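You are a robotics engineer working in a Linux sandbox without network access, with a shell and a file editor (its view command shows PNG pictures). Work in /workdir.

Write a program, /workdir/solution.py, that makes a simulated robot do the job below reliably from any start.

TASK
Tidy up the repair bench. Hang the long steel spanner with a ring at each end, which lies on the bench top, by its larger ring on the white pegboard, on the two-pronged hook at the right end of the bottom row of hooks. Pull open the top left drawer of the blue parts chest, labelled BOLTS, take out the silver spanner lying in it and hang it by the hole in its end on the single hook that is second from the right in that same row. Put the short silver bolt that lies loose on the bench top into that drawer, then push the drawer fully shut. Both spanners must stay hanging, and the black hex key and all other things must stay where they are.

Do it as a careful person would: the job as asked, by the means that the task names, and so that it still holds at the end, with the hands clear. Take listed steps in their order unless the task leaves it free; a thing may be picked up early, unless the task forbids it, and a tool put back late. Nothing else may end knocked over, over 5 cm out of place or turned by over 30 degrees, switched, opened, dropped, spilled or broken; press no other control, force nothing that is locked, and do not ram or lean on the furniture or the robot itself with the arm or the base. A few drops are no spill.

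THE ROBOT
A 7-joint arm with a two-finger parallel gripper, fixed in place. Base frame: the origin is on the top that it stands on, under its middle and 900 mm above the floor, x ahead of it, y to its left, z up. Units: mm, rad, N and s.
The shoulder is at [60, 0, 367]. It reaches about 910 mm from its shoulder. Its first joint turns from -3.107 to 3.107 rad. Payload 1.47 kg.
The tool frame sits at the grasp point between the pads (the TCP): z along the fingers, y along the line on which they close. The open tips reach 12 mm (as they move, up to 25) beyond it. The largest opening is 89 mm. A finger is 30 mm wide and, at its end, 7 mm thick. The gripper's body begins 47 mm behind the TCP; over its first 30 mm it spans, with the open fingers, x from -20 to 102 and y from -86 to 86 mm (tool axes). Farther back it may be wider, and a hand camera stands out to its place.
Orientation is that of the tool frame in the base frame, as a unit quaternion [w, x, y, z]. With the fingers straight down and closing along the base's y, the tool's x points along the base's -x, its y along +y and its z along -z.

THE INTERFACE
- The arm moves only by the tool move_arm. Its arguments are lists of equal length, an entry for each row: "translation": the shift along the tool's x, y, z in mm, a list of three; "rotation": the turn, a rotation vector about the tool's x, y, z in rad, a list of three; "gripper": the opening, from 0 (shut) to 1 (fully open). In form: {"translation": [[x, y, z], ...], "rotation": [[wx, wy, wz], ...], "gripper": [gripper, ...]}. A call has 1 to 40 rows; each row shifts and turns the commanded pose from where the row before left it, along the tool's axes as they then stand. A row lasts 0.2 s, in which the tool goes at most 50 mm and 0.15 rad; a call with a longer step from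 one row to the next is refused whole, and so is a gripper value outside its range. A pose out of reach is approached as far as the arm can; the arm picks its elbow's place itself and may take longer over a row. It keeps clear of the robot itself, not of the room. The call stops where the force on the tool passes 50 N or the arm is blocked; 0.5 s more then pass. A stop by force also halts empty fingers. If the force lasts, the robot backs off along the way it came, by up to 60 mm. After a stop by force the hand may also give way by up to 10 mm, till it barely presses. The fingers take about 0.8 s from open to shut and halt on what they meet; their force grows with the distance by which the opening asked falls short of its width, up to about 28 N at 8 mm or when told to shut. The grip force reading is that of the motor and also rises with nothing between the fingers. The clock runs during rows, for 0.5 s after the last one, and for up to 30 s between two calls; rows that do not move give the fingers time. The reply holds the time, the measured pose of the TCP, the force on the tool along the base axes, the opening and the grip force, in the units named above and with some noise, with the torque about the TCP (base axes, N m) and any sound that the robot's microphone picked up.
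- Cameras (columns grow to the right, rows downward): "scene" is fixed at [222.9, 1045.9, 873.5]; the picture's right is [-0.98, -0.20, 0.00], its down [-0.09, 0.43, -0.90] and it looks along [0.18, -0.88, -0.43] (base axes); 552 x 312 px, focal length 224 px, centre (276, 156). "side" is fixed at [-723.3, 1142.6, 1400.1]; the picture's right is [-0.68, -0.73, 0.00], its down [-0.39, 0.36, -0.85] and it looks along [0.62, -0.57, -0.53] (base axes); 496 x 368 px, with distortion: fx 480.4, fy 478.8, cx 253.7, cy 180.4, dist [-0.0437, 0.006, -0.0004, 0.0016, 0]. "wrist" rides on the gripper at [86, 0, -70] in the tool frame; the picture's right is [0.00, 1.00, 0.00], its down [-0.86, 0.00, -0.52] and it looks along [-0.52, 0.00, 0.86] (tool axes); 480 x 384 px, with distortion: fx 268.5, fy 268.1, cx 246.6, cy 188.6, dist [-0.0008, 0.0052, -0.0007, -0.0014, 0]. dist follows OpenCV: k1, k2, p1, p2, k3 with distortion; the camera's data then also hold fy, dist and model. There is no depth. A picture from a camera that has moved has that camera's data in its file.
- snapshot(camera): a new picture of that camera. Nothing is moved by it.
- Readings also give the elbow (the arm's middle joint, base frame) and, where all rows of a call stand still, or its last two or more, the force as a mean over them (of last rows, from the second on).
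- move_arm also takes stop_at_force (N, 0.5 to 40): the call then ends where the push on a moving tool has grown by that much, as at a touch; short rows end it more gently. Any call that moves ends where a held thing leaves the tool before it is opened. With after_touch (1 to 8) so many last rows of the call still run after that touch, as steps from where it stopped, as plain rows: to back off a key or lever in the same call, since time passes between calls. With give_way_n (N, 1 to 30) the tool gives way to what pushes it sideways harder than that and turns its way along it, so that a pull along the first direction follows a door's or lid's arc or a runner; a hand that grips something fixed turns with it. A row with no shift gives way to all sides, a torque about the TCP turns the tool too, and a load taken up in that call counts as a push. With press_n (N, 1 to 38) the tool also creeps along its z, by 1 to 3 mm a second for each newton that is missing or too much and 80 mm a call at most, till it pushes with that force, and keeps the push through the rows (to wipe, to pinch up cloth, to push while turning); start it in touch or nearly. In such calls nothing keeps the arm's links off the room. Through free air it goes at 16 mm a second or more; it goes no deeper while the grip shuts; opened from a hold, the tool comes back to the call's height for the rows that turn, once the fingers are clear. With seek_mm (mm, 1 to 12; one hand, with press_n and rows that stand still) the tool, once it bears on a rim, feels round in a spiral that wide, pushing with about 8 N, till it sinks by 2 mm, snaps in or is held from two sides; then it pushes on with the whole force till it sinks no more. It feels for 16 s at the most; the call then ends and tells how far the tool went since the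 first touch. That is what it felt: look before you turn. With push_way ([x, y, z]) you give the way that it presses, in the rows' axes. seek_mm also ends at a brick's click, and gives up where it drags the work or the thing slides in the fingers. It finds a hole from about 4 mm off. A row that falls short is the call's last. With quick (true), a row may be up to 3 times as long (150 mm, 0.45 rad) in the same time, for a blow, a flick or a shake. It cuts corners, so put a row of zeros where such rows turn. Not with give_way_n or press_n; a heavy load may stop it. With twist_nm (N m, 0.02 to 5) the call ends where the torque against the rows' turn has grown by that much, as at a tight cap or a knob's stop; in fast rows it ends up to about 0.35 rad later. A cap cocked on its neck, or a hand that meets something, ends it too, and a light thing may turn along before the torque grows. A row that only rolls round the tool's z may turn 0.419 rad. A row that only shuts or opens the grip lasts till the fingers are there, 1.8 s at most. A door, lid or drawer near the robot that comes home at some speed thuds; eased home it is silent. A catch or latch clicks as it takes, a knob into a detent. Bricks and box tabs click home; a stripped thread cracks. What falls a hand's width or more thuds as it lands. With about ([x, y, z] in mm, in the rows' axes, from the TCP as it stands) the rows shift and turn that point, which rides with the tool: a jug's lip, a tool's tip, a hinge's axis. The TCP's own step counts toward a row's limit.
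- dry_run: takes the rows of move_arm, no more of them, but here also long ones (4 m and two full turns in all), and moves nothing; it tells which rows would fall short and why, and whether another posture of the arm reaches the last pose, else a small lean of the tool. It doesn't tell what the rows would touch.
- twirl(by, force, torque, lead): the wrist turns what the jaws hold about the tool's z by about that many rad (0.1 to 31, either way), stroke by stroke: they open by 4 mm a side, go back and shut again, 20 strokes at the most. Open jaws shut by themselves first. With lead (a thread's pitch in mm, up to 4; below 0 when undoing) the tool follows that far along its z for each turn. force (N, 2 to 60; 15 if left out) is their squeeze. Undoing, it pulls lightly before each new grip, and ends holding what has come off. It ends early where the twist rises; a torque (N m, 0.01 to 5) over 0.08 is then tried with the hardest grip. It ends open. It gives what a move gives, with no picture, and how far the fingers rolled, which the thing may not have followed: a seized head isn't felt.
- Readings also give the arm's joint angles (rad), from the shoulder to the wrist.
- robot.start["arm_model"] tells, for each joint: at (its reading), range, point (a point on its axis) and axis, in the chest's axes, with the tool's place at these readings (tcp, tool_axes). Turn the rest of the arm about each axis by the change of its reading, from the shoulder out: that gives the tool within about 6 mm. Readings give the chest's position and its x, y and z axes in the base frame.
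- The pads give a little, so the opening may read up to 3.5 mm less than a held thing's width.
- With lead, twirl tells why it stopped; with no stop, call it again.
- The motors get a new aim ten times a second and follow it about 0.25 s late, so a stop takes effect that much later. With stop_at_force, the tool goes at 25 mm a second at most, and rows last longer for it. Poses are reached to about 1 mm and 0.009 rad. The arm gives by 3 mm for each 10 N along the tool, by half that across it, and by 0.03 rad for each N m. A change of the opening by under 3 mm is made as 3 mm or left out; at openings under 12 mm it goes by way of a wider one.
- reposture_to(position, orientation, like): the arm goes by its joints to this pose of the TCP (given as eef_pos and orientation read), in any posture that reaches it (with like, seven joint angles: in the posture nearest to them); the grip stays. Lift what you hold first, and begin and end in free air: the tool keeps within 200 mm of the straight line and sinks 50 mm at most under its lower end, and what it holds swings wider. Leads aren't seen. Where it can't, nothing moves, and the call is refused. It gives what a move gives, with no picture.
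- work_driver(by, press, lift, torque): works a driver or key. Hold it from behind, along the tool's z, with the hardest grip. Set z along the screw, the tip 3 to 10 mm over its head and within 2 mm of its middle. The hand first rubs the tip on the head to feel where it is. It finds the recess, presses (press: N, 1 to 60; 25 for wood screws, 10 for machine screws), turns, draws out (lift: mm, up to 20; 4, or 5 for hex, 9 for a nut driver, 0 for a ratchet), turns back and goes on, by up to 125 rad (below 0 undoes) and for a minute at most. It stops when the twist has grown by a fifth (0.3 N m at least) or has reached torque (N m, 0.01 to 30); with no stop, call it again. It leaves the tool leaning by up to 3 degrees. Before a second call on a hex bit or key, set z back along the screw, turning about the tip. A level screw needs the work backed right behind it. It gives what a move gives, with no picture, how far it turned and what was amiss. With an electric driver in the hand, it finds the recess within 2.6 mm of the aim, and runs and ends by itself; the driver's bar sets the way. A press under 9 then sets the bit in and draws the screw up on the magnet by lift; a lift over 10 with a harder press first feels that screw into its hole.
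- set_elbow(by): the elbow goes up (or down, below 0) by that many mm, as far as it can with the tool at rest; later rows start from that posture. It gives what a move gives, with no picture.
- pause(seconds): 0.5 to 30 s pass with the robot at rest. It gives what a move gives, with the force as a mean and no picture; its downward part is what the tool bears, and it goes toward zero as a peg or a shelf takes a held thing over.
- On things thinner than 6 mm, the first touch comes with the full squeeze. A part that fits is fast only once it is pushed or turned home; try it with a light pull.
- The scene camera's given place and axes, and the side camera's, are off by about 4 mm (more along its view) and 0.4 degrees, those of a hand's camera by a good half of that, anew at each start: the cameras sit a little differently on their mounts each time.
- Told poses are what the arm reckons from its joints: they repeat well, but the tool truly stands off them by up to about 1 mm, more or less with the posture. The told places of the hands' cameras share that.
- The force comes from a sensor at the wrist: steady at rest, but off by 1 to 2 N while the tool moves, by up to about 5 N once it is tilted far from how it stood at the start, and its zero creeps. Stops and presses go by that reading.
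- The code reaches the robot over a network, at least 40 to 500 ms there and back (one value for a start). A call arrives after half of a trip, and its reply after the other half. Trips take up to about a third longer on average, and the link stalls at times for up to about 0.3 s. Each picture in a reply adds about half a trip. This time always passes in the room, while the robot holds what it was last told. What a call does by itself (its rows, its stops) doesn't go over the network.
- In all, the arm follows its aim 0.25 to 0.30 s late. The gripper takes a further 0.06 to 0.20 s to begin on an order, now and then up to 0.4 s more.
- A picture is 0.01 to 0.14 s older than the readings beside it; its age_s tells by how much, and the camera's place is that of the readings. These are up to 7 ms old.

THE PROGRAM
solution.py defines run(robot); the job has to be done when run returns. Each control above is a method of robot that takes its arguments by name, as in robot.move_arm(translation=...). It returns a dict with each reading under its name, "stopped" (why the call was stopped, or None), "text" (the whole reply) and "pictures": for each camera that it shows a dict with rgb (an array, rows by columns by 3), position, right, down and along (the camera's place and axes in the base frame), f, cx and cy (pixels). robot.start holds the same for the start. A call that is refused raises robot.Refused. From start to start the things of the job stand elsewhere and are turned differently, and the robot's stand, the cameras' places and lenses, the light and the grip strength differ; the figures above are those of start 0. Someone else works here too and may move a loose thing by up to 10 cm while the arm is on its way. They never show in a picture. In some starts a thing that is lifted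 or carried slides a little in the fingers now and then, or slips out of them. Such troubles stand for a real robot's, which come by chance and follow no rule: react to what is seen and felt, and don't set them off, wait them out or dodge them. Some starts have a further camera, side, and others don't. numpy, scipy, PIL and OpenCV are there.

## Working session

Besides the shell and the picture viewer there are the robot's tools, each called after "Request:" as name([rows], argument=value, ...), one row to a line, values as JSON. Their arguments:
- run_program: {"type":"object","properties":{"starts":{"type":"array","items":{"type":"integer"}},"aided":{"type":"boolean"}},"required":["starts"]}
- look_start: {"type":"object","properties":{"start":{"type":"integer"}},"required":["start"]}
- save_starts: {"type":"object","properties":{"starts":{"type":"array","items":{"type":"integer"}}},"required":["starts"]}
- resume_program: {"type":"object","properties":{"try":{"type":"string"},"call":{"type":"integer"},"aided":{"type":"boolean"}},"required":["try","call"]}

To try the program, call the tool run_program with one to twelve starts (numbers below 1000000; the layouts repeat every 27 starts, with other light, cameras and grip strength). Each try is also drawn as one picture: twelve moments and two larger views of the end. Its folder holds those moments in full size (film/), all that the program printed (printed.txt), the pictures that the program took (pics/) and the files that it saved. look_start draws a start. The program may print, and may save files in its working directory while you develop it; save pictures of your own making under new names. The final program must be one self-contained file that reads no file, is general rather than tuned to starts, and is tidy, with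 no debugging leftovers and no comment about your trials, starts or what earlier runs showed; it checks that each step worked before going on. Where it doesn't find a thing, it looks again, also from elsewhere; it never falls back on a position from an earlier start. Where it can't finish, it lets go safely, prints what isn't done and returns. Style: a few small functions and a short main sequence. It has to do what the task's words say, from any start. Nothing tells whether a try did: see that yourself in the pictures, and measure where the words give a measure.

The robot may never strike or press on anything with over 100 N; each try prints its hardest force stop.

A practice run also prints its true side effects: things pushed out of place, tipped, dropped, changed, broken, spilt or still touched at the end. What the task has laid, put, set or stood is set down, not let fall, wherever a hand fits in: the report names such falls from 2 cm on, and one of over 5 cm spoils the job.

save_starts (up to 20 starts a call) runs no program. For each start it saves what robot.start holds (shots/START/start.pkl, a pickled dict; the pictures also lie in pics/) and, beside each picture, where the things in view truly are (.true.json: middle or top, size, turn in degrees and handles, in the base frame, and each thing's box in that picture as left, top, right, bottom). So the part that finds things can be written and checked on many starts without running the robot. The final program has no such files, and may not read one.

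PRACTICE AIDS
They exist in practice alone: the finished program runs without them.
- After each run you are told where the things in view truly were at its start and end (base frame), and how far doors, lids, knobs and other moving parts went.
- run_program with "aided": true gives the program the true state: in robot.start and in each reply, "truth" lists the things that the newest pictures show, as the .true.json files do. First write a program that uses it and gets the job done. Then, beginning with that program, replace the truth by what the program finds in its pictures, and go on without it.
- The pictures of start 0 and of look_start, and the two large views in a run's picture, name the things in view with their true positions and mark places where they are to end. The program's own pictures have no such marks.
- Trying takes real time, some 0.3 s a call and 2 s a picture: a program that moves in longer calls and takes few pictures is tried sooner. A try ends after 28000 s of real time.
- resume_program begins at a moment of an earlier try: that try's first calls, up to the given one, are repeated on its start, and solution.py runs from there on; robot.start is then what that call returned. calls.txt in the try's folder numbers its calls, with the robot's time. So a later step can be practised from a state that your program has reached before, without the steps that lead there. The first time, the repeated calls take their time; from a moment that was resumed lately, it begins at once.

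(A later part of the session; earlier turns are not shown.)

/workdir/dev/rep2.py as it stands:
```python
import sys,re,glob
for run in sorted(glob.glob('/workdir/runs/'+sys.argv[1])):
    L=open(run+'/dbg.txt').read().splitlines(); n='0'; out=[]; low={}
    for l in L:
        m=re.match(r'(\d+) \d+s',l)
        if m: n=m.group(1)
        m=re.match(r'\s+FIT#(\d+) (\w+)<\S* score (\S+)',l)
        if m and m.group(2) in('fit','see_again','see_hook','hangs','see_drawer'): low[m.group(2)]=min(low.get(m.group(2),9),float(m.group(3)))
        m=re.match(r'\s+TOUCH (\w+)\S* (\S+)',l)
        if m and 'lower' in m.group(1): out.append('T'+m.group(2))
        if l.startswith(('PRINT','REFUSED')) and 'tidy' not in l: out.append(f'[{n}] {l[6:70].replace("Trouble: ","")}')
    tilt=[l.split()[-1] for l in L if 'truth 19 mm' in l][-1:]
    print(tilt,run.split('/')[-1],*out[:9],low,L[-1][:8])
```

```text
The bench is tidy.

start 47: the program ran to its end; ended at 359 s after 149 calls; force stops 0; side effects: none; picture: runs/019_start47/film.png
truly, at the start (base frame, mm): 19 mm ring spanner middle [450.0, -29.0, 3.0], turned 180.0 degrees; bottom right pegboard hook top [382.0, -371.0, 723.0], turned -180.0 degrees; bolts drawer middle [315.0, -310.0, 297.0], slid to 0.0 (shut 0.0, open 120.0); spanner middle [336.0, -314.0, 284.0], turned -122.0 degrees; bottom third pegboard hook top [636.0, -378.0, 723.0], turned -180.0 degrees; axle bolt middle [592.0, 0.0, 9.0], turned 122.0 degrees; bolts drawer top [315.0, -290.0, 278.0], turned -180.0 degrees
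truly, at the end (base frame, mm): 19 mm ring spanner middle [372.0, -371.0, 634.0], turned -2.0 degrees; bottom right pegboard hook top [382.0, -371.0, 723.0], turned -180.0 degrees; bolts drawer middle [315.0, -310.0, 297.0], slid to 0.0 (shut 0.0, open 120.0); spanner middle [636.0, -358.0, 642.0], turned 81.0 degrees; bottom third pegboard hook top [636.0, -378.0, 723.0], turned -180.0 degrees; axle bolt middle [313.0, -294.0, 289.0], turned 59.0 degrees; caps drawer middle [315.0, -310.0, 207.0], slid to 0.0 (shut 0.0, open 120.0); nuts drawer middle [120.0, -310.0, 297.0], slid to 0.0 (shut 0.0, open 120.0); links drawer middle [120.0, -310.0, 207.0], slid to 0.0 (shut 0.0, open 120.0); spokes drawer middle [315.0, -310.0, 117.0], slid to 0.0 (shut 0.0, open 120.0); pads drawer middle [120.0, -310.0, 117.0], slid to 0.0 (shut 0.0, open 120.0); stem spacer middle [315.0, -280.0, 16.0], turned -72.0 degrees; spacers drawer middle [315.0, -310.0, 28.0], slid to 0.0 (shut 0.0, open 120.0); stem spacer middle [365.0, -280.0, 16.0], turned -105.0 degrees; stem spacer middle [265.0, -280.0, 16.0], turned -75.0 degrees; inner tube box middle [550.0, -379.0, 588.0], turned -180.0 degrees
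truly, parts that move: bolts drawer slides from 0 (shut) to 120 (open) mm: 0 at the start, 0 to 120 on the way, 0 at the end; caps drawer slides from 0 (shut) to 120 (open) mm: 0 at the start, 0 to 0 on the way, 0 at the end; spokes drawer slides from 0 (shut) to 120 (open) mm: 0 at the start, 0 to 0 on the way, 0 at the end; spacers drawer slides from 0 (shut) to 120 (open) mm: 0 at the start, 0 to 0 on the way, 0 at the end; pads drawer slides from 0 (shut) to 120 (open) mm: 0 at the start, 0 to 0 on the way, 0 at the end; links drawer slides from 0 (shut) to 120 (open) mm: 0 at the start, 0 to 0 on the way, 0 at the end; bearings drawer slides from 0 (shut) to 120 (open) mm: 0 at the start, 0 to 0 on the way, 0 at the end; nuts drawer slides from 0 (shut) to 120 (open) mm: 0 at the start, 0 to 0 on the way, 0 at the end
The bench is tidy.

start 48: the program ran to its end; ended at 411 s after 151 calls; force stops 0; side effects: none; picture: runs/019_start48/film.png
truly, at the start (base frame, mm): 19 mm ring spanner middle [268.0, -156.0, 3.0], turned -45.0 degrees; bottom right pegboard hook top [558.0, 37.0, 723.0], turned -45.0 degrees; bolts drawer middle [562.0, -53.0, 297.0], slid to 0.0 (shut 0.0, open 120.0); bottom third pegboard hook top [383.0, 222.0, 723.0], turned -45.0 degrees; axle bolt middle [222.0, -93.0, 9.0], turned -21.0 degrees; inner tube box middle [445.0, 162.0, 588.0], turned -45.0 degrees; brake pads box middle [360.0, 247.0, 558.0], turned -45.0 degrees; 13 mm ring spanner middle [563.0, 42.0, 854.0], turned -45.0 degrees; 15 mm ring spanner middle [437.0, 168.0, 848.0], turned -45.0 degrees; caps drawer middle [562.0, -53.0, 207.0], slid to 0.0 (shut 0.0, open 120.0); nuts drawer middle [700.0, -191.0, 297.0], slid to 0.0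 (shut 0.0, open 120.0)
truly, at the end (base frame, mm): 19 mm ring spanner middle [550.0, 44.0, 634.0], turned 135.0 degrees; bottom right pegboard hook top [558.0, 37.0, 723.0], turned -45.0 degrees; bolts drawer middle [562.0, -53.0, 297.0], slid to 0.0 (shut 0.0, open 120.0); spanner middle [370.0, 207.0, 642.0], turned -123.0 degrees; bottom third pegboard hook top [383.0, 222.0, 723.0], turned -45.0 degrees; axle bolt middle [540.0, -77.0, 289.0], turned -135.0 degrees; caps drawer middle [562.0, -53.0, 207.0], slid to 0.0 (shut 0.0, open 120.0); nuts drawer middle [700.0, -191.0, 297.0], slid to 0.0 (shut 0.0, open 120.0); links drawer middle [700.0, -191.0, 207.0], slid to 0.0 (shut 0.0, open 120.0); spokes drawer middle [562.0, -53.0, 117.0], slid to 0.0 (shut 0.0, open 120.0); pads drawer middle [700.0, -191.0, 117.0], slid to 0.0 (shut 0.0, open 120.0); stem spacer middle [541.0, -74.0, 16.0], turned 63.0 degrees; spacers drawer middle [562.0, -53.0, 28.0], slid to 0.0 (shut 0.0, open 120.0); stem spacer middle [576.0, -110.0, 16.0], turned 60.0 degrees; stem spacer middle [506.0, -39.0, 16.0], turned 30.0 degrees; inner tube box middle [445.0, 162.0, 588.0], turned -45.0 degrees
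truly, parts that move: bolts drawer slides from 0 (shut) to 120 (open) mm: 0 at the start, 0 to 120 on the way, 0 at the end; caps drawer slides from 0 (shut) to 120 (open) mm: 0 at the start, 0 to 0 on the way, 0 at the end; nuts drawer slides from 0 (shut) to 120 (open) mm: 0 at the start, 0 to 0 on the way, 0 at the end; spokes drawer slides from 0 (shut) to 120 (open) mm: 0 at the start, 0 to 0 on the way, 0 at the end; spacers drawer slides from 0 (shut) to 120 (open) mm: 0 at the start, 0 to 0 on the way, 0 at the end; links drawer slides from 0 (shut) to 120 (open) mm: 0 at the start, 0 to 0 on the way, 0 at the end; pads drawer slides from 0 (shut) to 120 (open) mm: 0 at the start, 0 to 0 on the way, 0 at the end; bearings drawer slides from 0 (shut) to 120 (open) mm: 0 at the start, 0 to 0 on the way, 0 at the end
The bench is tidy.

start 49: the program ran to its end; ended at 741 s after 352 calls; force stops 0; side effects: none; picture: runs/019_start49/film.png
truly, at the start (base frame, mm): 19 mm ring spanner middle [79.0, -300.0, 3.0], turned -90.0 degrees; bottom right pegboard hook top [421.0, -368.0, 723.0], turned -90.0 degrees; bolts drawer middle [360.0, -435.0, 297.0], slid to 0.0 (shut 0.0, open 120.0); spanner middle [335.0, -436.0, 284.0], turned -90.0 degrees; bottom third pegboard hook top [428.0, -114.0, 723.0], turned -90.0 degrees; axle bolt middle [-2.0, -204.0, 9.0], turned -44.0 degrees; brake pads box middle [429.0, -80.0, 558.0], turned -90.0 degrees; patches box middle [429.0, 200.0, 541.0], turned -90.0 degrees; inner tube box middle [429.0, -200.0, 588.0], turned -90.0 degrees; 17 mm ring spanner middle [421.0, 190.0, 842.0], turned -90.0 degrees; 15 mm ring spanner middle [428.0, -191.0, 848.0], turned -90.0 degrees
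truly, at the end (base frame, mm): 19 mm ring spanner middle [421.0, -358.0, 634.0], turned 86.0 degrees; bottom right pegboard hook top [421.0, -368.0, 723.0], turned -90.0 degrees; bolts drawer middle [333.0, -435.0, 297.0], slid to 26.7 (shut 0.0, open 120.0); spanner middle [407.0, -114.0, 642.0], turned -179.0 degrees; bottom third pegboard hook top [428.0, -114.0, 723.0], turned -90.0 degrees; axle bolt middle [308.0, -436.0, 289.0], turned 180.0 degrees; caps drawer middle [360.0, -435.0, 207.0], slid to 0.0 (shut 0.0, open 120.0); nuts drawer middle [360.0, -630.0, 297.0], slid to 0.0 (shut 0.0, open 120.0); links drawer middle [360.0, -630.0, 207.0], slid to 0.0 (shut 0.0, open 120.0); spokes drawer middle [360.0, -435.0, 117.0], slid to 0.0 (shut 0.0, open 120.0); pads drawer middle [360.0, -630.0, 117.0], slid to 0.0 (shut 0.0, open 120.0); stem spacer middle [330.0, -435.0, 16.0], turned 18.0 degrees; spacers drawer middle [360.0, -435.0, 28.0], slid to 0.0 (shut 0.0, open 120.0); stem spacer middle [330.0, -485.0, 16.0], turned 15.0 degrees; stem spacer middle [330.0, -385.0, 16.0], turned -15.0 degrees; inner tube box middle [429.0, -200.0, 588.0], turned -90.0 degrees
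truly, parts that move: bolts drawer slides from 0 (shut) to 120 (open) mm: 0 at the start, 0 to 120 on the way, 26.7 at the end; caps drawer slides from 0 (shut) to 120 (open) mm: 0 at the start, 0 to 0 on the way, 0 at the end; spokes drawer slides from 0 (shut) to 120 (open) mm: 0 at the start, 0 to 0 on the way, 0 at the end; nuts drawer slides from 0 (shut) to 120 (open) mm: 0 at the start, 0 to 0 on the way, 0 at the end; spacers drawer slides from 0 (shut) to 120 (open) mm: 0 at the start, 0 to 0 on the way, 0 at the end; links drawer slides from 0 (shut) to 120 (open) mm: 0 at the start, 0 to 0 on the way, 0 at the end; pads drawer slides from 0 (shut) to 120 (open) mm: 0 at the start, 0 to 0 on the way, 0 at the end; bearings drawer slides from 0 (shut) to 120 (open) mm: 0 at the start, 0 to 0 on the way, 0 at the end
Trouble: the ring spanner does not show where it was
Trouble: the ring spanner slipped out of the fingers
Trouble: the bolt slipped out of the fingers
Trouble: a finger landed on something beside the bolt
Trouble: a finger landed on something beside the bolt
Trouble: the bolt does not lie as it seemed to
Trouble: the bolt does not lie as it seemed to
Trouble: the bolt does not lie as it seemed to
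Trouble: the arm found no way
Trouble: the arm found no way
Trouble: the arm found no way
Trouble: the bolt could not be taken
Trouble: the arm found no way
Trouble: the arm found no way
Trouble: the arm found no way
Trouble: the arm found no way
Trouble: the arm found no way
Trouble: the drawer's front does not show
Trouble: the drawer's front does not show
Trouble: the drawer's front does not show
Trouble: the hand did not get where it should
Trouble: the drawer's front does not show
Trouble: the drawer's front does not show
Trouble: the drawer's front does not show
Trouble: the drawer's front does not show
Trouble: the drawer's front does not show
Not done: shut the drawer

start 50: the program crashed; ended at 1531 s after 521 calls; force stops 0; side effects: none; picture: runs/019_start50/film.png
truly, at the start (base frame, mm): 19 mm ring spanner middle [339.0, 298.0, 3.0], turned -135.0 degrees; bottom right pegboard hook top [532.0, 8.0, 723.0], turned -135.0 degrees; bolts drawer middle [442.0, 4.0, 297.0], slid to 0.0 (shut 0.0, open 120.0); spanner middle [424.0, 21.0, 284.0], turned -135.0 degrees; bottom third pegboard hook top [717.0, 182.0, 723.0], turned -135.0 degrees; axle bolt middle [455.0, 444.0, 9.0], turned 26.0 degrees; inner tube box middle [657.0, 121.0, 588.0], turned -135.0 degrees; 13 mm ring spanner middle [537.0, 3.0, 854.0], turned -135.0 degrees; nuts drawer middle [304.0, -134.0, 297.0], slid to 0.0 (shut 0.0, open 120.0); caps drawer middle [442.0, 4.0, 207.0], slid to 0.0 (shut 0.0, open 120.0); 15 mm ring spanner middle [663.0, 129.0, 848.0], turned -135.0 degrees; brake pads box middle [742.0, 206.0, 558.0], turned -135.0 degrees; links drawer middle [304.0, -134.0, 207.0], slid to 0.0 (shut 0.0, open 120.0)
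truly, at the end (base frame, mm): 19 mm ring spanner middle [522.0, 3.0, 634.0], turned 39.0 degrees; bottom right pegboard hook top [532.0, 8.0, 723.0], turned -135.0 degrees; bolts drawer middle [357.0, 88.0, 297.0], slid to 120.0 (shut 0.0, open 120.0); spanner middle [478.0, 113.0, 362.0], turned -119.0 degrees; bottom third pegboard hook top [717.0, 182.0, 723.0], turned -135.0 degrees; axle bolt middle [455.0, 444.0, 9.0], turned 26.0 degrees; bolts drawer top [343.0, 103.0, 278.0], turned -135.0 degrees; inner tube box middle [657.0, 121.0, 588.0], turned -135.0 degrees; caps drawer middle [442.0, 4.0, 207.0], slid to 0.0 (shut 0.0, open 120.0); nuts drawer middle [304.0, -134.0, 297.0], slid to 0.0 (shut 0.0, open 120.0); brake pads box middle [742.0, 206.0, 558.0], turned -135.0 degrees; links drawer middle [304.0, -134.0, 207.0], slid to 0.0 (shut 0.0, open 120.0); 13 mm ring spanner middle [537.0, 3.0, 854.0], turned -135.0 degrees; spokes drawer middle [442.0, 4.0, 117.0], slid to 0.0 (shut 0.0, open 120.0); 15 mm ring spanner middle [663.0, 129.0, 848.0], turned -135.0 degrees
truly, parts that move: bolts drawer slides from 0 (shut) to 120 (open) mm: 0 at the start, 0 to 120 on the way, 120 at the end; nuts drawer slides from 0 (shut) to 120 (open) mm: 0 at the start, 0 to 0 on the way, 0 at the end; caps drawer slides from 0 (shut) to 120 (open) mm: 0 at the start, 0 to 0 on the way, 0 at the end; links drawer slides from 0 (shut) to 120 (open) mm: 0 at the start, 0 to 0 on the way, 0 at the end; spokes drawer slides from 0 (shut) to 120 (open) mm: 0 at the start, 0 to 0 on the way, 0 at the end; spacers drawer slides from 0 (shut) to 120 (open) mm: 0 at the start, 0 to 0 on the way, 0 at the end; bearings drawer slides from 0 (shut) to 120 (open) mm: 0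 at the start, 0 to 0 on the way, 0 at the end; pads drawer slides from 0 (shut) to 120 (open) mm: 0 at the start, 0 to 0 on the way, 0 at the end
ld
Trouble: the hand felt nothing where it should
Trouble: the silver spanner does not lie as it seemed to
Trouble: the arm found no way
Trouble: the silver spanner does not lie as it seemed to
Trouble: the silver spanner was not found
Trouble: the hand felt nothing where it should
Trouble: the hand felt nothing where it should
Trouble: the arm found no way
Trouble: the silver spanner was not found
Trouble: the hand felt nothing where it should
Trouble: the hand felt nothing where it should
Trouble: the silver spanner does not lie as it seemed to
Trouble: the silver spanner was not found
Trouble: the hand felt nothing where it should
Trouble: the hand felt nothing where it should
Traceback (most recent call last):
  File "solution.py", line 1374, in run
    try: _run(r)
         ~~~~^^^
  File "solution.py", line 1299, in run
    if not persist(bot, step):
           ~~~~~~~^^^^^^^^^^^
  File "solution.py", line 1282, in persist
    step()
    ~~~~^^
  File "solution.py", line 1295, in <lambda>
    "hang the silver spanner": lambda: hang(bot, SILVER_SPANNER, SINGLE_HOOK, OVER_DRAWER + OVER_CHEST + OVER_BENCH),
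                                       ~~~~^^^^^^^^^^^^^^^^^^^^^^^^^^^^^^^^^^^^^^^^^^^^^^^^^^^^^^^^^^^^^^^^^^^^^^^^^
  File "solution.py", line 1179, in hang
    take_spanner(bot, thing, hook, lookouts)
    ~~~~~~~~~~~~^^^^^^^^^^^^^^^^^^^^^^^^^^^^
  File "solution.py", line 1167, in take_spanner
    edge, straight = pick_up(bot, thing, lookouts)
                     ~~~~~~~^^^^^^^^^^^^^^^^^^^^^^
  File "solution.py", line 1000, in pick_up
    straddle(bot, thing, pose, grip)
    ~~~~~~~~^^^^^^^^^^^^^^^^^^^^^^^^
  File "solution.py", line 946, in straddle
    offset, view = np.linalg.inv(pose) @ grip.tool, bot.view()
                                                    ~~~~~~~~^^
  File "solution.py", line 779, in view
    return View(self.picture(), self.origin)
                ~~~~~~~~~~~~^^
  File "solution.py", line 774, in picture
    picture = dict(self.robot.snapshot(camera="wrist")["pictures"]["wrist"])
                   ~~~~~~~~~~~~~~~~~~~^^^^^^^^^^^^^^^^
  File "solution.py", line 1338, in w
    if s.n > 520: raise RuntimeError("too many calls")
                  ^^^^^^^^^^^^^^^^^^^^^^^^^^^^^^^^^^^^
RuntimeError: too many calls

start 51: the program ran to its end; ended at 406 s after 165 calls; force stops 0; side effects: none; picture: runs/019_start51/film.png
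truly, at the start (base frame, mm): 19 mm ring spanner middle [268.0, -156.0, 3.0], turned -45.0 degrees; bottom right pegboard hook top [558.0, 37.0, 723.0], turned -45.0 degrees; bolts drawer middle [562.0, -53.0, 297.0], slid to 0.0 (shut 0.0, open 120.0); bottom third pegboard hook top [383.0, 222.0, 723.0], turned -45.0 degrees; axle bolt middle [290.0, -22.0, 9.0], turned 80.0 degrees; inner tube box middle [445.0, 162.0, 588.0], turned -45.0 degrees; brake pads box middle [360.0, 247.0, 558.0], turned -45.0 degrees; 15 mm ring spanner middle [437.0, 168.0, 848.0], turned -45.0 degrees; 13 mm ring spanner middle [563.0, 42.0, 854.0], turned -45.0 degrees; 10 mm ring spanner middle [222.0, 383.0, 662.0], turned -45.0 degrees
truly, at the end (base frame, mm): 19 mm ring spanner middle [548.0, 43.0, 634.0], turned 132.0 degrees; bottom right pegboard hook top [558.0, 37.0, 723.0], turned -45.0 degrees; bolts drawer middle [562.0, -53.0, 297.0], slid to 0.0 (shut 0.0, open 120.0); spanner middle [369.0, 206.0, 642.0], turned -125.0 degrees; bottom third pegboard hook top [383.0, 222.0, 723.0], turned -45.0 degrees; axle bolt middle [540.0, -74.0, 289.0], turned 14.0 degrees; caps drawer middle [562.0, -53.0, 207.0], slid to 0.0 (shut 0.0, open 120.0); nuts drawer middle [700.0, -191.0, 297.0], slid to 0.0 (shut 0.0, open 120.0); links drawer middle [700.0, -191.0, 207.0], slid to 0.0 (shut 0.0, open 120.0); spokes drawer middle [562.0, -53.0, 117.0], slid to 0.0 (shut 0.0, open 120.0); pads drawer middle [700.0, -191.0, 117.0], slid to 0.0 (shut 0.0, open 120.0); stem spacer middle [541.0, -74.0, 16.0], turned 63.0 degrees; spacers drawer middle [562.0, -53.0, 28.0], slid to 0.0 (shut 0.0, open 120.0); stem spacer middle [506.0, -39.0, 16.0], turned 30.0 degrees; stem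 spacer middle [576.0, -110.0, 16.0], turned 60.0 degrees; inner tube box middle [445.0, 162.0, 588.0], turned -45.0 degrees
truly, parts that move: bolts drawer slides from 0 (shut) to 120 (open) mm: 0 at the start, 0 to 120 on the way, 0 at the end; caps drawer slides from 0 (shut) to 120 (open) mm: 0 at the start, 0 to 0 on the way, 0 at the end; spokes drawer slides from 0 (shut) to 120 (open) mm: 0 at the start, 0 to 0 on the way, 0 at the end; nuts drawer slides from 0 (shut) to 120 (open) mm: 0 at the start, 0 to 0 on the way, 0 at the end; spacers drawer slides from 0 (shut) to 120 (open) mm: 0 at the start, 0 to 0 on the way, 0 at the end; links drawer slides from 0 (shut) to 120 (open) mm: 0 at the start, 0 to 0 on the way, 0 at the end; pads drawer slides from 0 (shut) to 120 (open) mm: 0 at the start, 0 to 0 on the way, 0 at the end; bearings drawer slides from 0 (shut) to 120 (open) mm: 0 at the start, 0 to 0 on the way, 0 at the end
The bench is tidy.

start 52: the program ran to its end; ended at 428 s after 171 calls; force stops 0; side effects: none; picture: runs/019_start52/film.png
truly, at the start (base frame, mm): 19 mm ring spanner middle [450.0, -29.0, 3.0], turned 180.0 degrees; bottom right pegboard hook top [382.0, -371.0, 723.0], turned -180.0 degrees; bolts drawer middle [315.0, -310.0, 297.0], slid to 0.0 (shut 0.0, open 120.0); spanner middle [314.0, -285.0, 284.0], turned -180.0 degrees; bottom third pegboard hook top [636.0, -378.0, 723.0], turned -180.0 degrees; axle bolt middle [673.0, -40.0, 9.0], turned -68.0 degrees; bolts drawer top [315.0, -290.0, 278.0], turned -180.0 degrees
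truly, at the end (base frame, mm): 19 mm ring spanner middle [373.0, -369.0, 634.0], turned 2.0 degrees; bottom right pegboard hook top [382.0, -371.0, 723.0], turned -180.0 degrees; bolts drawer middle [315.0, -310.0, 297.0], slid to -0.0 (shut 0.0, open 120.0); spanner middle [635.0, -359.0, 641.0], turned 95.0 degrees; bottom third pegboard hook top [636.0, -378.0, 723.0], turned -180.0 degrees; axle bolt middle [315.0, -275.0, 289.0], turned -90.0 degrees; caps drawer middle [315.0, -310.0, 207.0], slid to 0.0 (shut 0.0, open 120.0); nuts drawer middle [120.0, -310.0, 297.0], slid to 0.0 (shut 0.0, open 120.0); links drawer middle [120.0, -310.0, 207.0], slid to 0.0 (shut 0.0, open 120.0); spokes drawer middle [315.0, -310.0, 117.0], slid to 0.0 (shut 0.0, open 120.0); pads drawer middle [120.0, -310.0, 117.0], slid to 0.0 (shut 0.0, open 120.0); stem spacer middle [315.0, -280.0, 16.0], turned -72.0 degrees; spacers drawer middle [315.0, -310.0, 28.0], slid to 0.0 (shut 0.0, open 120.0); stem spacer middle [265.0, -280.0, 16.0], turned -75.0 degrees; stem spacer middle [365.0, -280.0, 16.0], turned -105.0 degrees; inner tube box middle [550.0, -379.0, 588.0], turned -180.0 degrees
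truly, parts that move: bolts drawer slides from 0 (shut) to 120 (open) mm: 0 at the start, 0 to 120 on the way, -0 at the end; caps drawer slides from 0 (shut) to 120 (open) mm: 0 at the start, 0 to 0 on the way, 0 at the end; spokes drawer slides from 0 (shut) to 120 (open) mm: 0 at the start, 0 to 0 on the way, 0 at the end; spacers drawer slides from 0 (shut) to 120 (open) mm: 0 at the start, 0 to 0 on the way, 0 at the end; pads drawer slides from 0 (shut) to 120 (open) mm: 0 at the start, 0 to 0 on the way, 0 at the end; links drawer slides from 0 (shut) to 120 (open) mm: 0 at the start, 0 to 0 on the way, 0 at the end; bearings drawer slides from 0 (shut) to 120 (open) mm: 0 at the start, 0 to 0 on the way, 0 at the end; nuts drawer slides from 0 (shut) to 120 (open) mm: 0 at the start, 0 to 0 on the way, 0 at the end
The bench is tidy.

start 53: the program ran to its end; ended at 794 s after 303 calls; force stops 0; side effects: loose bolt tipped; picture: runs/019_start53/film.png
truly, at the start (base frame, mm): 19 mm ring spanner middle [268.0, -156.0, 3.0], turned -45.0 degrees; bottom right pegboard hook top [558.0, 37.0, 723.0], turned -45.0 degrees; bolts drawer middle [562.0, -53.0, 297.0], slid to 0.0 (shut 0.0, open 120.0); bottom third pegboard hook top [383.0, 222.0, 723.0], turned -45.0 degrees; axle bolt middle [242.0, -79.0, 9.0], turned -166.0 degrees; inner tube box middle [445.0, 162.0, 588.0], turned -45.0 degrees; brake pads box middle [360.0, 247.0, 558.0], turned -45.0 degrees; 13 mm ring spanner middle [563.0, 42.0, 854.0], turned -45.0 degrees; 15 mm ring spanner middle [437.0, 168.0, 848.0], turned -45.0 degrees; caps drawer middle [562.0, -53.0, 207.0], slid to 0.0 (shut 0.0, open 120.0); nuts drawer middle [700.0, -191.0, 297.0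], slid to 0.0 (shut 0.0, open 120.0)
truly, at the end (base frame, mm): 19 mm ring spanner middle [548.0, 43.0, 634.0], turned 134.0 degrees; bottom right pegboard hook top [558.0, 37.0, 723.0], turned -45.0 degrees; bolts drawer middle [477.0, -138.0, 297.0], slid to 120.0 (shut 0.0, open 120.0); spanner middle [369.0, 207.0, 642.0], turned -126.0 degrees; bottom third pegboard hook top [383.0, 222.0, 723.0], turned -45.0 degrees; axle bolt middle [457.0, -76.0, 5.0], turned 133.0 degrees; bolts drawer top [463.0, -152.0, 278.0], turned -45.0 degrees; caps drawer middle [562.0, -53.0, 207.0], slid to 0.0 (shut 0.0, open 120.0); hex key middle [219.0, 35.0, 3.0], turned -25.0 degrees; spokes drawer middle [562.0, -53.0, 117.0], slid to 0.0 (shut 0.0, open 120.0); patches box middle [329.0, 205.0, 13.0], turned -57.0 degrees; spacers drawer middle [562.0, -53.0, 28.0], slid to 0.0 (shut 0.0, open 120.0); inner tube box middle [445.0, 162.0, 588.0], turned -45.0 degrees; brake pads box middle [360.0, 247.0, 558.0], turned -45.0 degrees; brake pads box middle [261.0, 272.0, 30.0], turned -36.0 degrees; nuts drawer middle [700.0, -191.0, 297.0], slid to 0.0 (shut 0.0, open 120.0)
truly, parts that move: bolts drawer slides from 0 (shut) to 120 (open) mm: 0 at the start, 0 to 120 on the way, 120 at the end; caps drawer slides from 0 (shut) to 120 (open) mm: 0 at the start, 0 to 0 on the way, 0 at the end; nuts drawer slides from 0 (shut) to 120 (open) mm: 0 at the start, 0 to 0 on the way, 0 at the end; spokes drawer slides from 0 (shut) to 120 (open) mm: 0 at the start, 0 to 0 on the way, 0 at the end; spacers drawer slides from 0 (shut) to 120 (open) mm: 0 at the start, 0 to 0 on the way, 0 at the end; links drawer slides from 0 (shut) to 120 (open) mm: 0 at the start, 0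 to 0 on the way, 0 at the end; pads drawer slides from 0 (shut) to 120 (open) mm: 0 at the start, 0 to 0 on the way, 0 at the end; bearings drawer slides from 0 (shut) to 120 (open) mm: 0 at the start, 0 to 0 on the way, 0 at the end
Trouble: the ring spanner slipped out of the fingers
Trouble: the bolt slipped out of the fingers
Trouble: the bolt slipped out of the fingers
Trouble: the arm found no way
Trouble: the arm found no way
Trouble: the arm found no way
Trouble: the arm found no way
Trouble: the arm found no way
Trouble: the arm found no way
Trouble: the arm found no way
Trouble: the arm found no way
Trouble: the bolt could not be taken
Trouble: the arm found no way
Trouble: the arm found no way
Trouble: the arm found no way
Trouble: the arm found no way
Trouble: the arm found no way
Trouble: the arm found no way
Trouble: the arm found no way
Trouble: the arm found no way
Trouble: the bolt could not be taken
Trouble: the arm found no way
Trouble: the arm found no way
Trouble: the arm found no way
Trouble: the arm found no way
Trouble: the arm found no way
Trouble: the arm found no way
Trouble: the arm found no way
Trouble: the arm found no way
Trouble: the bolt could not be taken
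Trouble: the arm found no way
Trouble: the arm found no way
Trouble: the arm found no way
Trouble: the arm found no way
Trouble: the arm found no way
Trouble: the arm found no way
Trouble: the arm found no way
Trouble: the arm found no way
Trouble: the bolt could not be taken
Trouble: the arm found no way
Trouble: the arm found no way
Trouble: the arm found no way
Trouble: the arm found no way
Trouble: the arm found no way
Trouble: the arm found no way
Trouble: the arm found no way
Trouble: the arm found no way
Trouble: the bolt could not be taken
Trouble: the arm found no way
Trouble: the arm found no way
Trouble: the arm found no way
Trouble: the arm found no way
Trouble: the arm found no way
Trouble: the arm found no way
Trouble: the arm found no way
Trouble: the arm found no way
Trouble: the bolt could not be taken
Trouble: the arm found no way
Trouble: the arm found no way
Trouble: the arm found no way
Trouble: the arm found no way
Trouble: the arm found no way
Trouble: the arm found no way
Trouble: the arm found no way
Trouble: the arm found no way
Trouble: the bolt could not be taken
Not done: put the bolt into the drawer; shut the drawer

start 54: the program crashed; ended at 1569 s after 521 calls; force stops 0; side effects: none; picture: runs/019_start54/film.png
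truly, at the start (base frame, mm): 19 mm ring spanner middle [339.0, 298.0, 3.0], turned -135.0 degrees; bottom right pegboard hook top [532.0, 8.0, 723.0], turned -135.0 degrees; bolts drawer middle [442.0, 4.0, 297.0], slid to 0.0 (shut 0.0, open 120.0); spanner middle [424.0, 21.0, 284.0], turned -135.0 degrees; bottom third pegboard hook top [717.0, 182.0, 723.0], turned -135.0 degrees; axle bolt middle [369.0, 429.0, 9.0], turned 95.0 degrees; bolts drawer top [428.0, 18.0, 278.0], turned -135.0 degrees; inner tube box middle [657.0, 121.0, 588.0], turned -135.0 degrees; 13 mm ring spanner middle [537.0, 3.0, 854.0], turned -135.0 degrees; nuts drawer middle [304.0, -134.0, 297.0], slid to 0.0 (shut 0.0, open 120.0); caps drawer middle [442.0, 4.0, 207.0], slid to 0.0 (shut 0.0, open 120.0); 15 mm ring spanner middle [663.0, 129.0, 848.0], turned -135.0 degrees; brake pads box middle [742.0, 206.0, 558.0], turned -135.0 degrees; links drawer middle [304.0, -134.0, 207.0], slid to 0.0 (shut 0.0, open 120.0)
truly, at the end (base frame, mm): 19 mm ring spanner middle [522.0, 3.0, 634.0], turned -137.0 degrees; bottom right pegboard hook top [532.0, 8.0, 723.0], turned -135.0 degrees; bolts drawer middle [357.0, 88.0, 297.0], slid to 120.0 (shut 0.0, open 120.0); spanner middle [463.0, 224.0, 4.0], turned 170.0 degrees; bottom third pegboard hook top [717.0, 182.0, 723.0], turned -135.0 degrees; axle bolt middle [369.0, 429.0, 9.0], turned 95.0 degrees; bolts drawer top [343.0, 103.0, 278.0], turned -135.0 degrees; nuts drawer middle [304.0, -134.0, 297.0], slid to 0.0 (shut 0.0, open 120.0); caps drawer middle [442.0, 4.0, 207.0], slid to 0.0 (shut 0.0, open 120.0); inner tube box middle [657.0, 121.0, 588.0], turned -135.0 degrees; links drawer middle [304.0, -134.0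, 207.0], slid to 0.0 (shut 0.0, open 120.0); spokes drawer middle [442.0, 4.0, 117.0], slid to 0.0 (shut 0.0, open 120.0); brake pads box middle [742.0, 206.0, 558.0], turned -135.0 degrees; pads drawer middle [304.0, -134.0, 117.0], slid to 0.0 (shut 0.0, open 120.0)
truly, parts that move: bolts drawer slides from 0 (shut) to 120 (open) mm: 0 at the start, 0 to 120 on the way, 120 at the end; nuts drawer slides from 0 (shut) to 120 (open) mm: 0 at the start, 0 to 0 on the way, 0 at the end; caps drawer slides from 0 (shut) to 120 (open) mm: 0 at the start, 0 to 0 on the way, 0 at the end; links drawer slides from 0 (shut) to 120 (open) mm: 0 at the start, 0 to 0 on the way, 0 at the end; spokes drawer slides from 0 (shut) to 120 (open) mm: 0 at the start, 0 to 0 on the way, 0 at the end; spacers drawer slides from 0 (shut) to 120 (open) mm: 0 at the start, 0 to 0 on the way, 0 at the end; pads drawer slides from 0 (shut) to 120 (open) mm: 0 at the start, 0 to 0 on the way, 0 at the end; bearings drawer slides from 0 (shut) to 120 (open) mm: 0 at the start, 0 to 0 on the way, 0 at the end

  File "solution.py", line 1374, in run
    try: _run(r)
         ~~~~^^^
  File "solution.py", line 1299, in run
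    if not persist(bot, step):
           ~~~~~~~^^^^^^^^^^^
  File "solution.py", line 1282, in persist
    step()
    ~~~~^^
  File "solution.py", line 1295, in <lambda>
    "hang the silver spanner": lambda: hang(bot, SILVER_SPANNER, SINGLE_HOOK, OVER_DRAWER + OVER_CHEST + OVER_BENCH),
                                       ~~~~^^^^^^^^^^^^^^^^^^^^^^^^^^^^^^^^^^^^^^^^^^^^^^^^^^^^^^^^^^^^^^^^^^^^^^^^^
  File "solution.py", line 1179, in hang
    take_spanner(bot, thing, hook, lookouts)
    ~~~~~~~~~~~~^^^^^^^^^^^^^^^^^^^^^^^^^^^^
  File "solution.py", line 1167, in take_spanner
    edge, straight = pick_up(bot, thing, lookouts)
                     ~~~~~~~^^^^^^^^^^^^^^^^^^^^^^
  File "solution.py", line 993, in pick_up
    pose, view = search(bot, thing, lookouts, misses)
                 ~~~~~~^^^^^^^^^^^^^^^^^^^^^^^^^^^^^^
  File "solution.py", line 920, in search
    look_at(bot, point, distance)
    ~~~~~~~^^^^^^^^^^^^^^^^^^^^^^
  File "solution.py", line 890, in look_at
    bot.travel([[moved(tool, -tool[:3, :3] @ ((86, 0, -70) + distance * unit((-0.38, 0, 0.92))))] for tool in tools])
    ~~~~~~~~~~^^^^^^^^^^^^^^^^^^^^^^^^^^^^^^^^^^^^^^^^^^^^^^^^^^^^^^^^^^^^^^^^^^^^^^^^^^^^^^^^^^^^^^^^^^^^^^^^^^^^^^^
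  File "solution.py", line 847, in travel
    if path and self.follow(path, options[number][0]) and self.arm.prospect(self.joints[None], options[number], ahead) > 5:
                ~~~~~~~~~~~^^^^^^^^^^^^^^^^^^^^^^^^^^
  File "solution.py", line 872, in follow
    free = self.move(*np.linalg.inv(self.origin) @ tools, step=35)
  File "solution.py", line 799, in move
    if not self.read(self.robot.move_arm(
                     ~~~~~~~~~~~~~~~~~~~^
            translation=part[:, :3, 3].tolist(), rotation=Rotation.from_matrix(part[:, :3, :3]).as_rotvec().tolist(),
            ^^^^^^^^^^^^^^^^^^^^^^^^^^^^^^^^^^^^^^^^^^^^^^^^^^^^^^^^^^^^^^^^^^^^^^^^^^^^^^^^^^^^^^^^^^^^^^^^^^^^^^^^^
            gripper=np.minimum(openings[k:k + 40] / 89, 1).tolist(), **({"stop_at_force": force} if force else {}))):
            ^^^^^^^^^^^^^^^^^^^^^^^^^^^^^^^^^^^^^^^^^^^^^^^^^^^^^^^^^^^^^^^^^^^^^^^^^^^^^^^^^^^^^^^^^^^^^^^^^^^^^^^
  File "solution.py", line 1338, in w
    if s.n > 520: raise RuntimeError("too many calls")
                  ^^^^^^^^^^^^^^^^^^^^^^^^^^^^^^^^^^^^
RuntimeError: too many calls
```

```bash
cd /workdir && python dev/rep2.py '019_*' | cut -c1-420; grep -n PRINT runs/019_start49/dbg.txt | head -40 | cut -c1-90 | awk 'NR<8 || NR>14'
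```

```text
['4'] 019_start43 T0.4 T0.5 {'fit': 0.39, 'see_again': 0.56, 'see_hook': 0.47, 'hangs': 0.5, 'see_drawer': 0.5} cpu 61.9
['3'] 019_start44 [10] the ring spanner does not show where it was T0.3 T1.8 {'fit': 0.39, 'see_again': 0.09, 'see_hook': 0.48, 'hangs': 0.6, 'see_drawer': 0.47} cpu 81.2
['3'] 019_start45 T0.4 T0.7 {'fit': 0.41, 'see_again': 0.52, 'see_hook': 0.48, 'hangs': 0.53, 'see_drawer': 0.46} cpu 65.8
['1'] 019_start46 [16] the ring spanner slipped out of the fingers [52] the ring spanner slipped out of the fingers [73] the hand felt nothing where it should [103] the ring spanner slipped out of the fingers T1.9 [200] the silver spanner slipped out of the fingers T-0.0 {'fit': 0.41, 'see_again': 0.54, 'see_hook': 0.41, 'hangs': 0.51, 'see_drawer': 0.22} cpu 159.
['3'] 019_start47 T-2.0 T-0.6 {'fit': 0.34, 'see_again': 0.6, 'see_hook': 0.5, 'hangs': 0.6, 'see_drawer': 0.61} cpu 60.1
['3'] 019_start48 T-1.4 T0.0 {'fit': 0.4, 'see_again': 0.57, 'see_hook': 0.51, 'hangs': 0.55, 'see_drawer': 0.44} cpu 60.8
['2'] 019_start49 [11] the ring spanner does not show where it was [30] the ring spanner slipped out of the fingers T-1.9 T-0.0 [172] the bolt slipped out of the fingers [184] a finger landed on something beside the bolt [197] a finger landed on something beside the bolt [205] the bolt does not lie as it seemed to [212] the bolt does not lie as it seemed to {'fit': 0.37, 'see_again': 0.05, 'see_hook': 0.44, 'hangs': 
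['1'] 019_start50 [29] the ring spanner slipped out of the fingers T-0.8 [144] the silver spanner slipped out of the fingers [177] the hand felt nothing where it should [191] the hand felt nothing where it should [202] the silver spanner does not lie as it seemed to [228] the silver spanner was not found [244] the hand felt nothing where it should [261] the hand felt nothing where it should {'fit': 0.3, 'see_again': 
['1'] 019_start51 T-0.7 T0.3 {'fit': 0.36, 'see_again': 0.56, 'see_hook': 0.43, 'hangs': 0.59, 'see_drawer': 0.42} cpu 70.6
['3'] 019_start52 T-0.3 T-0.5 {'fit': 0.4, 'see_again': 0.56, 'see_hook': 0.43, 'hangs': 0.55, 'see_drawer': 0.51} cpu 62.9
['2'] 019_start53 [16] the ring spanner slipped out of the fingers T-0.7 T3.2 [135] the bolt slipped out of the fingers [157] the bolt slipped out of the fingers [160] the arm found no way [162] the arm found no way [164] the arm found no way [166] the arm found no way {'fit': 0.36, 'see_again': 0.39, 'see_hook': 0.5, 'hangs': 0.55, 'see_drawer': 0.45} cpu 225.
['180'] 019_start54 [11] the ring spanner does not show where it was [38] the ring spanner slipped out of the fingers [71] the ring spanner slipped out of the fingers [75] the ring spanner does not lie as it seemed to [88] the ring spanner slipped out of the fingers [92] the ring spanner does not lie as it seemed to [96] the ring spanner does not lie as it seemed to [100] the ring spanner does not lie as it seemed to
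30:PRINT Trouble: the ring spanner does not show where it was
62:PRINT Trouble: the ring spanner slipped out of the fingers
319:PRINT Trouble: the bolt slipped out of the fingers
345:PRINT Trouble: a finger landed on something beside the bolt
372:PRINT Trouble: a finger landed on something beside the bolt
391:PRINT Trouble: the bolt does not lie as it seemed to
408:PRINT Trouble: the bolt does not lie as it seemed to
479:PRINT Trouble: the arm found no way
489:PRINT Trouble: the arm found no way
499:PRINT Trouble: the arm found no way
579:PRINT Trouble: the drawer's front does not show
601:PRINT Trouble: the drawer's front does not show
623:PRINT Trouble: the drawer's front does not show
646:PRINT Trouble: the hand did not get where it should
672:PRINT Trouble: the drawer's front does not show
698:PRINT Trouble: the drawer's front does not show
724:PRINT Trouble: the drawer's front does not show
750:PRINT Trouble: the drawer's front does not show
776:PRINT Trouble: the drawer's front does not show
777:PRINT Not done: shut the drawer
```

```bash
cd /workdir && cat dev/lg.py; python dev/t_holds.py '019_*' | grep -v view | cut -c1-130
```

```text
import sys,re
run,a,b=sys.argv[1],int(sys.argv[2]),int(sys.argv[3]); n=0; w=int(sys.argv[4]) if len(sys.argv)>4 else 150
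for l in open(f'/workdir/runs/{run}/dbg.txt'):
    m=re.match(r'(\d+) \d+s',l)
    if m: n=int(m.group(1))
    if a<=n<=b and 'see_hold<' not in l and 'CAND' not in l and 'follow<' not in l and ('truth' not in l or len(sys.argv)>5):
        print(re.sub(r' +',' ',l.rstrip().replace('the force on the tool changed by as much as was asked','FORCE').replace('[ ','['))[:w])
== 019_start43
  take 16 ring spanner true middle in tool [-1.1  0.7 22.8] t 43.8 grip 22.8
  take 27 ring spanner true middle in tool [-38.7   1.7  -9. ] t 72.7 grip 23.1
  take 100 silver spanner true middle in tool [-4.6 -0.8 23.7] t 238.8 grip 23.0
  take 114 silver spanner true middle in tool [-30.4   1.1 -11.5] t 274.9 grip 22.9
  take 145 bolt true middle in tool [-11.5  -2.7  15.8] t 351.2 grip 23.1
== 019_start44
  take 28 ring spanner true middle in tool [-10.2   0.1  27.8] t 86.8 grip 28.2
  take 39 ring spanner true middle in tool [-38.    0.9  -8.6] t 119.2 grip 27.8
  take 103 silver spanner true middle in tool [-4.6 -1.3 24.5] t 287.1 grip 28.1
  take 117 silver spanner true middle in tool [-36.1   0.7  -7.3] t 326.3 grip 27.7
  take 151 bolt true middle in tool [ 8.4 -0.4 16.7] t 417.2 grip 27.5
== 019_start45
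  take 17 ring spanner true middle in tool [ 5.   0.2 24.7] t 52.0 grip 27.9
  take 29 ring spanner true middle in tool [-37.9   0.6  -9.2] t 87.4 grip 27.6
  take 98 silver spanner true middle in tool [ 6.2  0.  23.1] t 274.2 grip 28.3
  take 112 silver spanner true middle in tool [-31.7   2.5 -13.2] t 314.8 grip 27.4
  take 146 bolt true middle in tool [ 9.9 -0.2 16.7] t 410.2 grip 27.8
== 019_start46
  take 16 ring spanner true middle in tool [-1.3 -1.5 22.8] t 48.2 grip 28.2
  DROP 16 move<go t 51.8 g in tool [0. 0. 1.]
  take 32 ring spanner true middle in tool [-2.8 -0.8 24. ] t 96.1 grip 28.0
  take 46 ring spanner true middle in tool [-37.2  -0.2  -9. ] t 133.5 grip 27.9
  DROP 53 move<follow t 155.5 g in tool [-0.9 -0.  -0.4]
  take 67 ring spanner true middle in tool [28.2 -1.3 39. ] t 192.0 grip 28.1
  DROP 73 follow<travel t 220.2 g in tool [-0.4  0.   0.9]
  DROP 74 move<follow t 221.6 g in tool [-0.4  0.   0.9]
  take 89 ring spanner true middle in tool [-41.6  -1.   23. ] t 259.9 grip 27.6
  take 103 ring spanner true middle in tool [-37.6   0.8  -8.2] t 301.3 grip 27.3
  DROP 103 move<go t 302.8 g in tool [-0.4  0.   0.9]
  take 120 ring spanner true middle in tool [-0.1 -0.9 24. ] t 354.7 grip 28.3
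  take 132 ring spanner true middle in tool [-37.4  -0.8  -9.6] t 386.1 grip 27.9
  take 200 silver spanner true middle in tool [-0.3 -0.7 24.7] t 554.7 grip 27.7
  DROP 200 move<go t 556.8 g in tool [ 0.1 -0.   1. ]
  DROP 212 move<pick_up t 590.3 g in tool [-0.  0.  1.]
  take 229 silver spanner true middle in tool [-6.7 -1.  24.8] t 631.5 grip 28.2
  take 240 silver spanner true middle in tool [-34.4   0.3  -4.9] t 664.3 grip 28.0
  take 275 bolt true middle in tool [ 1.7 -1.2 25. ] t 757.4 grip 28.3
== 019_start47
  take 16 ring spanner true middle in tool [ 0.8 -0.9 22.7] t 44.8 grip 28.0
  take 27 ring spanner true middle in tool [-38.9  -1.6  -9. ] t 72.3 grip 28.1
  take 81 silver spanner true middle in tool [18.8  0.1 23.1] t 189.8 grip 27.8
  take 94 silver spanner true middle in tool [-32.    0.2 -11.5] t 224.1 grip 28.1
  take 126 bolt true middle in tool [10.2 -0.3 17.1] t 297.2 grip 27.5
== 019_start48
  take 16 ring spanner true middle in tool [-2.1  0.3 22.8] t 48.7 grip 26.7
  take 30 ring spanner true middle in tool [-37.8   0.8  -9.9] t 85.6 grip 27.0
  take 80 silver spanner true middle in tool [-28.4   0.3  22.2] t 213.0 grip 26.7
  take 94 silver spanner true middle in tool [-34.7   0.5  -5.8] t 250.9 grip 26.8
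  take 127 bolt true middle in tool [-7.2  0.2 16.9] t 339.5 grip 27.3
== 019_start49
  take 30 ring spanner true middle in tool [ 5.5  1.1 24.9] t 82.9 grip 27.5
  DROP 30 move<go t 85.4 g in tool [ 0.2 -0.   1. ]
  take 48 ring spanner true middle in tool [ 0.9 -0.4 24.3] t 129.9 grip 28.4
  take 60 ring spanner true middle in tool [-38.2   0.   -8.6] t 159.8 grip 27.9
  take 125 silver spanner true middle in tool [-6.2  0.5 23.6] t 315.2 grip 27.9
  take 136 silver spanner true middle in tool [-34.7   1.8  -5.7] t 346.1 grip 27.5
  take 170 bolt true middle in tool [-6.8  0.9 21.5] t 431.9 grip 27.5
  DROP 172 follow<travel t 446.7 g in tool [ 0.  -0.1  1. ]
  take 258 bolt true middle in tool [-6.3 -0.5 21.9] t 627.7 grip 28.5
  DROP 307 move<go t 694.2 g in tool [ 0.6 -0.   0.8]
== 019_start50
  take 17 ring spanner true middle in tool [ 3.3  2.  24.6] t 44.8 grip 27.9
  take 29 ring spanner true middle in tool [-37.8   1.6  -8.4] t 75.8 grip 28.2
  DROP 29 move<go t 77.5 g in tool [-0.4 -0.   0.9]
  take 45 ring spanner true middle in tool [-2.   1.2 25.8] t 127.3 grip 27.8
  take 56 ring spanner true middle in tool [-36.9   1.4  -8. ] t 156.3 grip 28.1
  take 130 silver spanner true middle in tool [ 2.4 -1.4 24.5] t 325.8 grip 28.0
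  take 144 silver spanner true middle in tool [-30.8   1.  -12.6] t 362.1 grip 27.9
  DROP 144 move<go t 363.5 g in tool [-0.6  0.   0.8]
== 019_start51
  take 16 ring spanner true middle in tool [-1.1 -0.7 23. ] t 44.2 grip 27.8
  take 30 ring spanner true middle in tool [-37.6   0.2  -7.9] t 78.6 grip 27.7
  take 95 silver spanner true middle in tool [-6.4 -0.  24.5] t 227.3 grip 28.5
  take 106 silver spanner true middle in tool [-34.5   0.9  -6.6] t 257.3 grip 28.3
  take 139 bolt true middle in tool [-6.5  0.  17.1] t 335.9 grip 28.8
== 019_start52
  take 16 ring spanner true middle in tool [ 1.1  0.7 22.9] t 46.2 grip 27.8
  take 27 ring spanner true middle in tool [-38.2  -0.4  -8.5] t 75.1 grip 27.7
  take 100 silver spanner true middle in tool [-3.8  0.1 24.6] t 246.8 grip 27.6
  take 113 silver spanner true middle in tool [-31.5   0.3 -13. ] t 282.5 grip 27.7
  take 144 bolt true middle in tool [-11.6   0.5  16.8] t 359.3 grip 27.5
== 019_start53
  take 16 ring spanner true middle in tool [-1.8 -0.4 23. ] t 49.3 grip 27.6
  DROP 16 move<go t 51.5 g in tool [-0. -0.  1.]
  take 30 ring spanner true middle in tool [-1.   0.1 22.7] t 89.5 grip 27.8
  take 44 ring spanner true middle in tool [-37.1   0.4  -7.9] t 128.7 grip 28.0
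  take 92 silver spanner true middle in tool [15.3  2.2 24.5] t 256.7 grip 27.5
  take 103 silver spanner true middle in tool [-35.3  -0.2  -5.2] t 294.5 grip 27.6
  take 135 bolt true middle in tool [ 8.5  0.8 17. ] t 381.1 grip 27.6
  DROP 135 move<go t 387.6 g in tool [-0. -0.  1.]
  take 152 bolt true middle in tool [13.1  0.2 18.5] t 424.6 grip 28.0
  DROP 157 move<follow t 447.5 g in tool [0.2 0.1 1. ]
== 019_start54
  take 26 ring spanner true middle in tool [ 5.2  0.2 24.9] t 78.2 grip 25.3
  take 38 ring spanner true middle in tool [-37.5  -0.1  -7.5] t 109.0 grip 25.0
  DROP 38 move<go t 111.2 g in tool [-0.4 -0.   0.9]
  take 54 ring spanner true middle in tool [-3.3  0.6 25.4] t 156.1 grip 25.1
  take 65 ring spanner true middle in tool [-37.1  -0.7  -9.2] t 184.8 grip 24.3
  DROP 71 follow<travel t 199.5 g in tool [-0.1 -0.4  0.9]
  take 88 ring spanner true middle in tool [-12.3  -0.2  22.9] t 253.8 grip 24.5
  DROP 88 move<go t 255.1 g in tool [-0. -0.  1.]
  take 113 ring spanner true middle in tool [-11.9   0.7  23. ] t 349.5 grip 25.1
  DROP 113 move<go t 351.6 g in tool [-0.  0.  1.]
  take 127 ring spanner true middle in tool [ 6.5  0.2 24.6] t 382.9 grip 24.8
  take 141 ring spanner true middle in tool [-37.8  -1.4  -8.2] t 417.6 grip 24.6
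  DROP 141 move<go t 419.0 g in tool [-0.4 -0.   0.9]
  take 157 ring spanner true middle in tool [-1.8 -0.  26.9] t 466.3 grip 24.9
  take 168 ring spanner true middle in tool [-36.8   0.8  -7.4] t 494.8 grip 24.1
  take 241 silver spanner true middle in tool [ 6.2 -0.1 25.2] t 662.9 grip 24.7
  take 255 silver spanner true middle in tool [-30.8   1.4 -12.2] t 699.0 grip 25.1
  DROP 255 move<go t 700.5 g in tool [-0.6 -0.   0.8]
```

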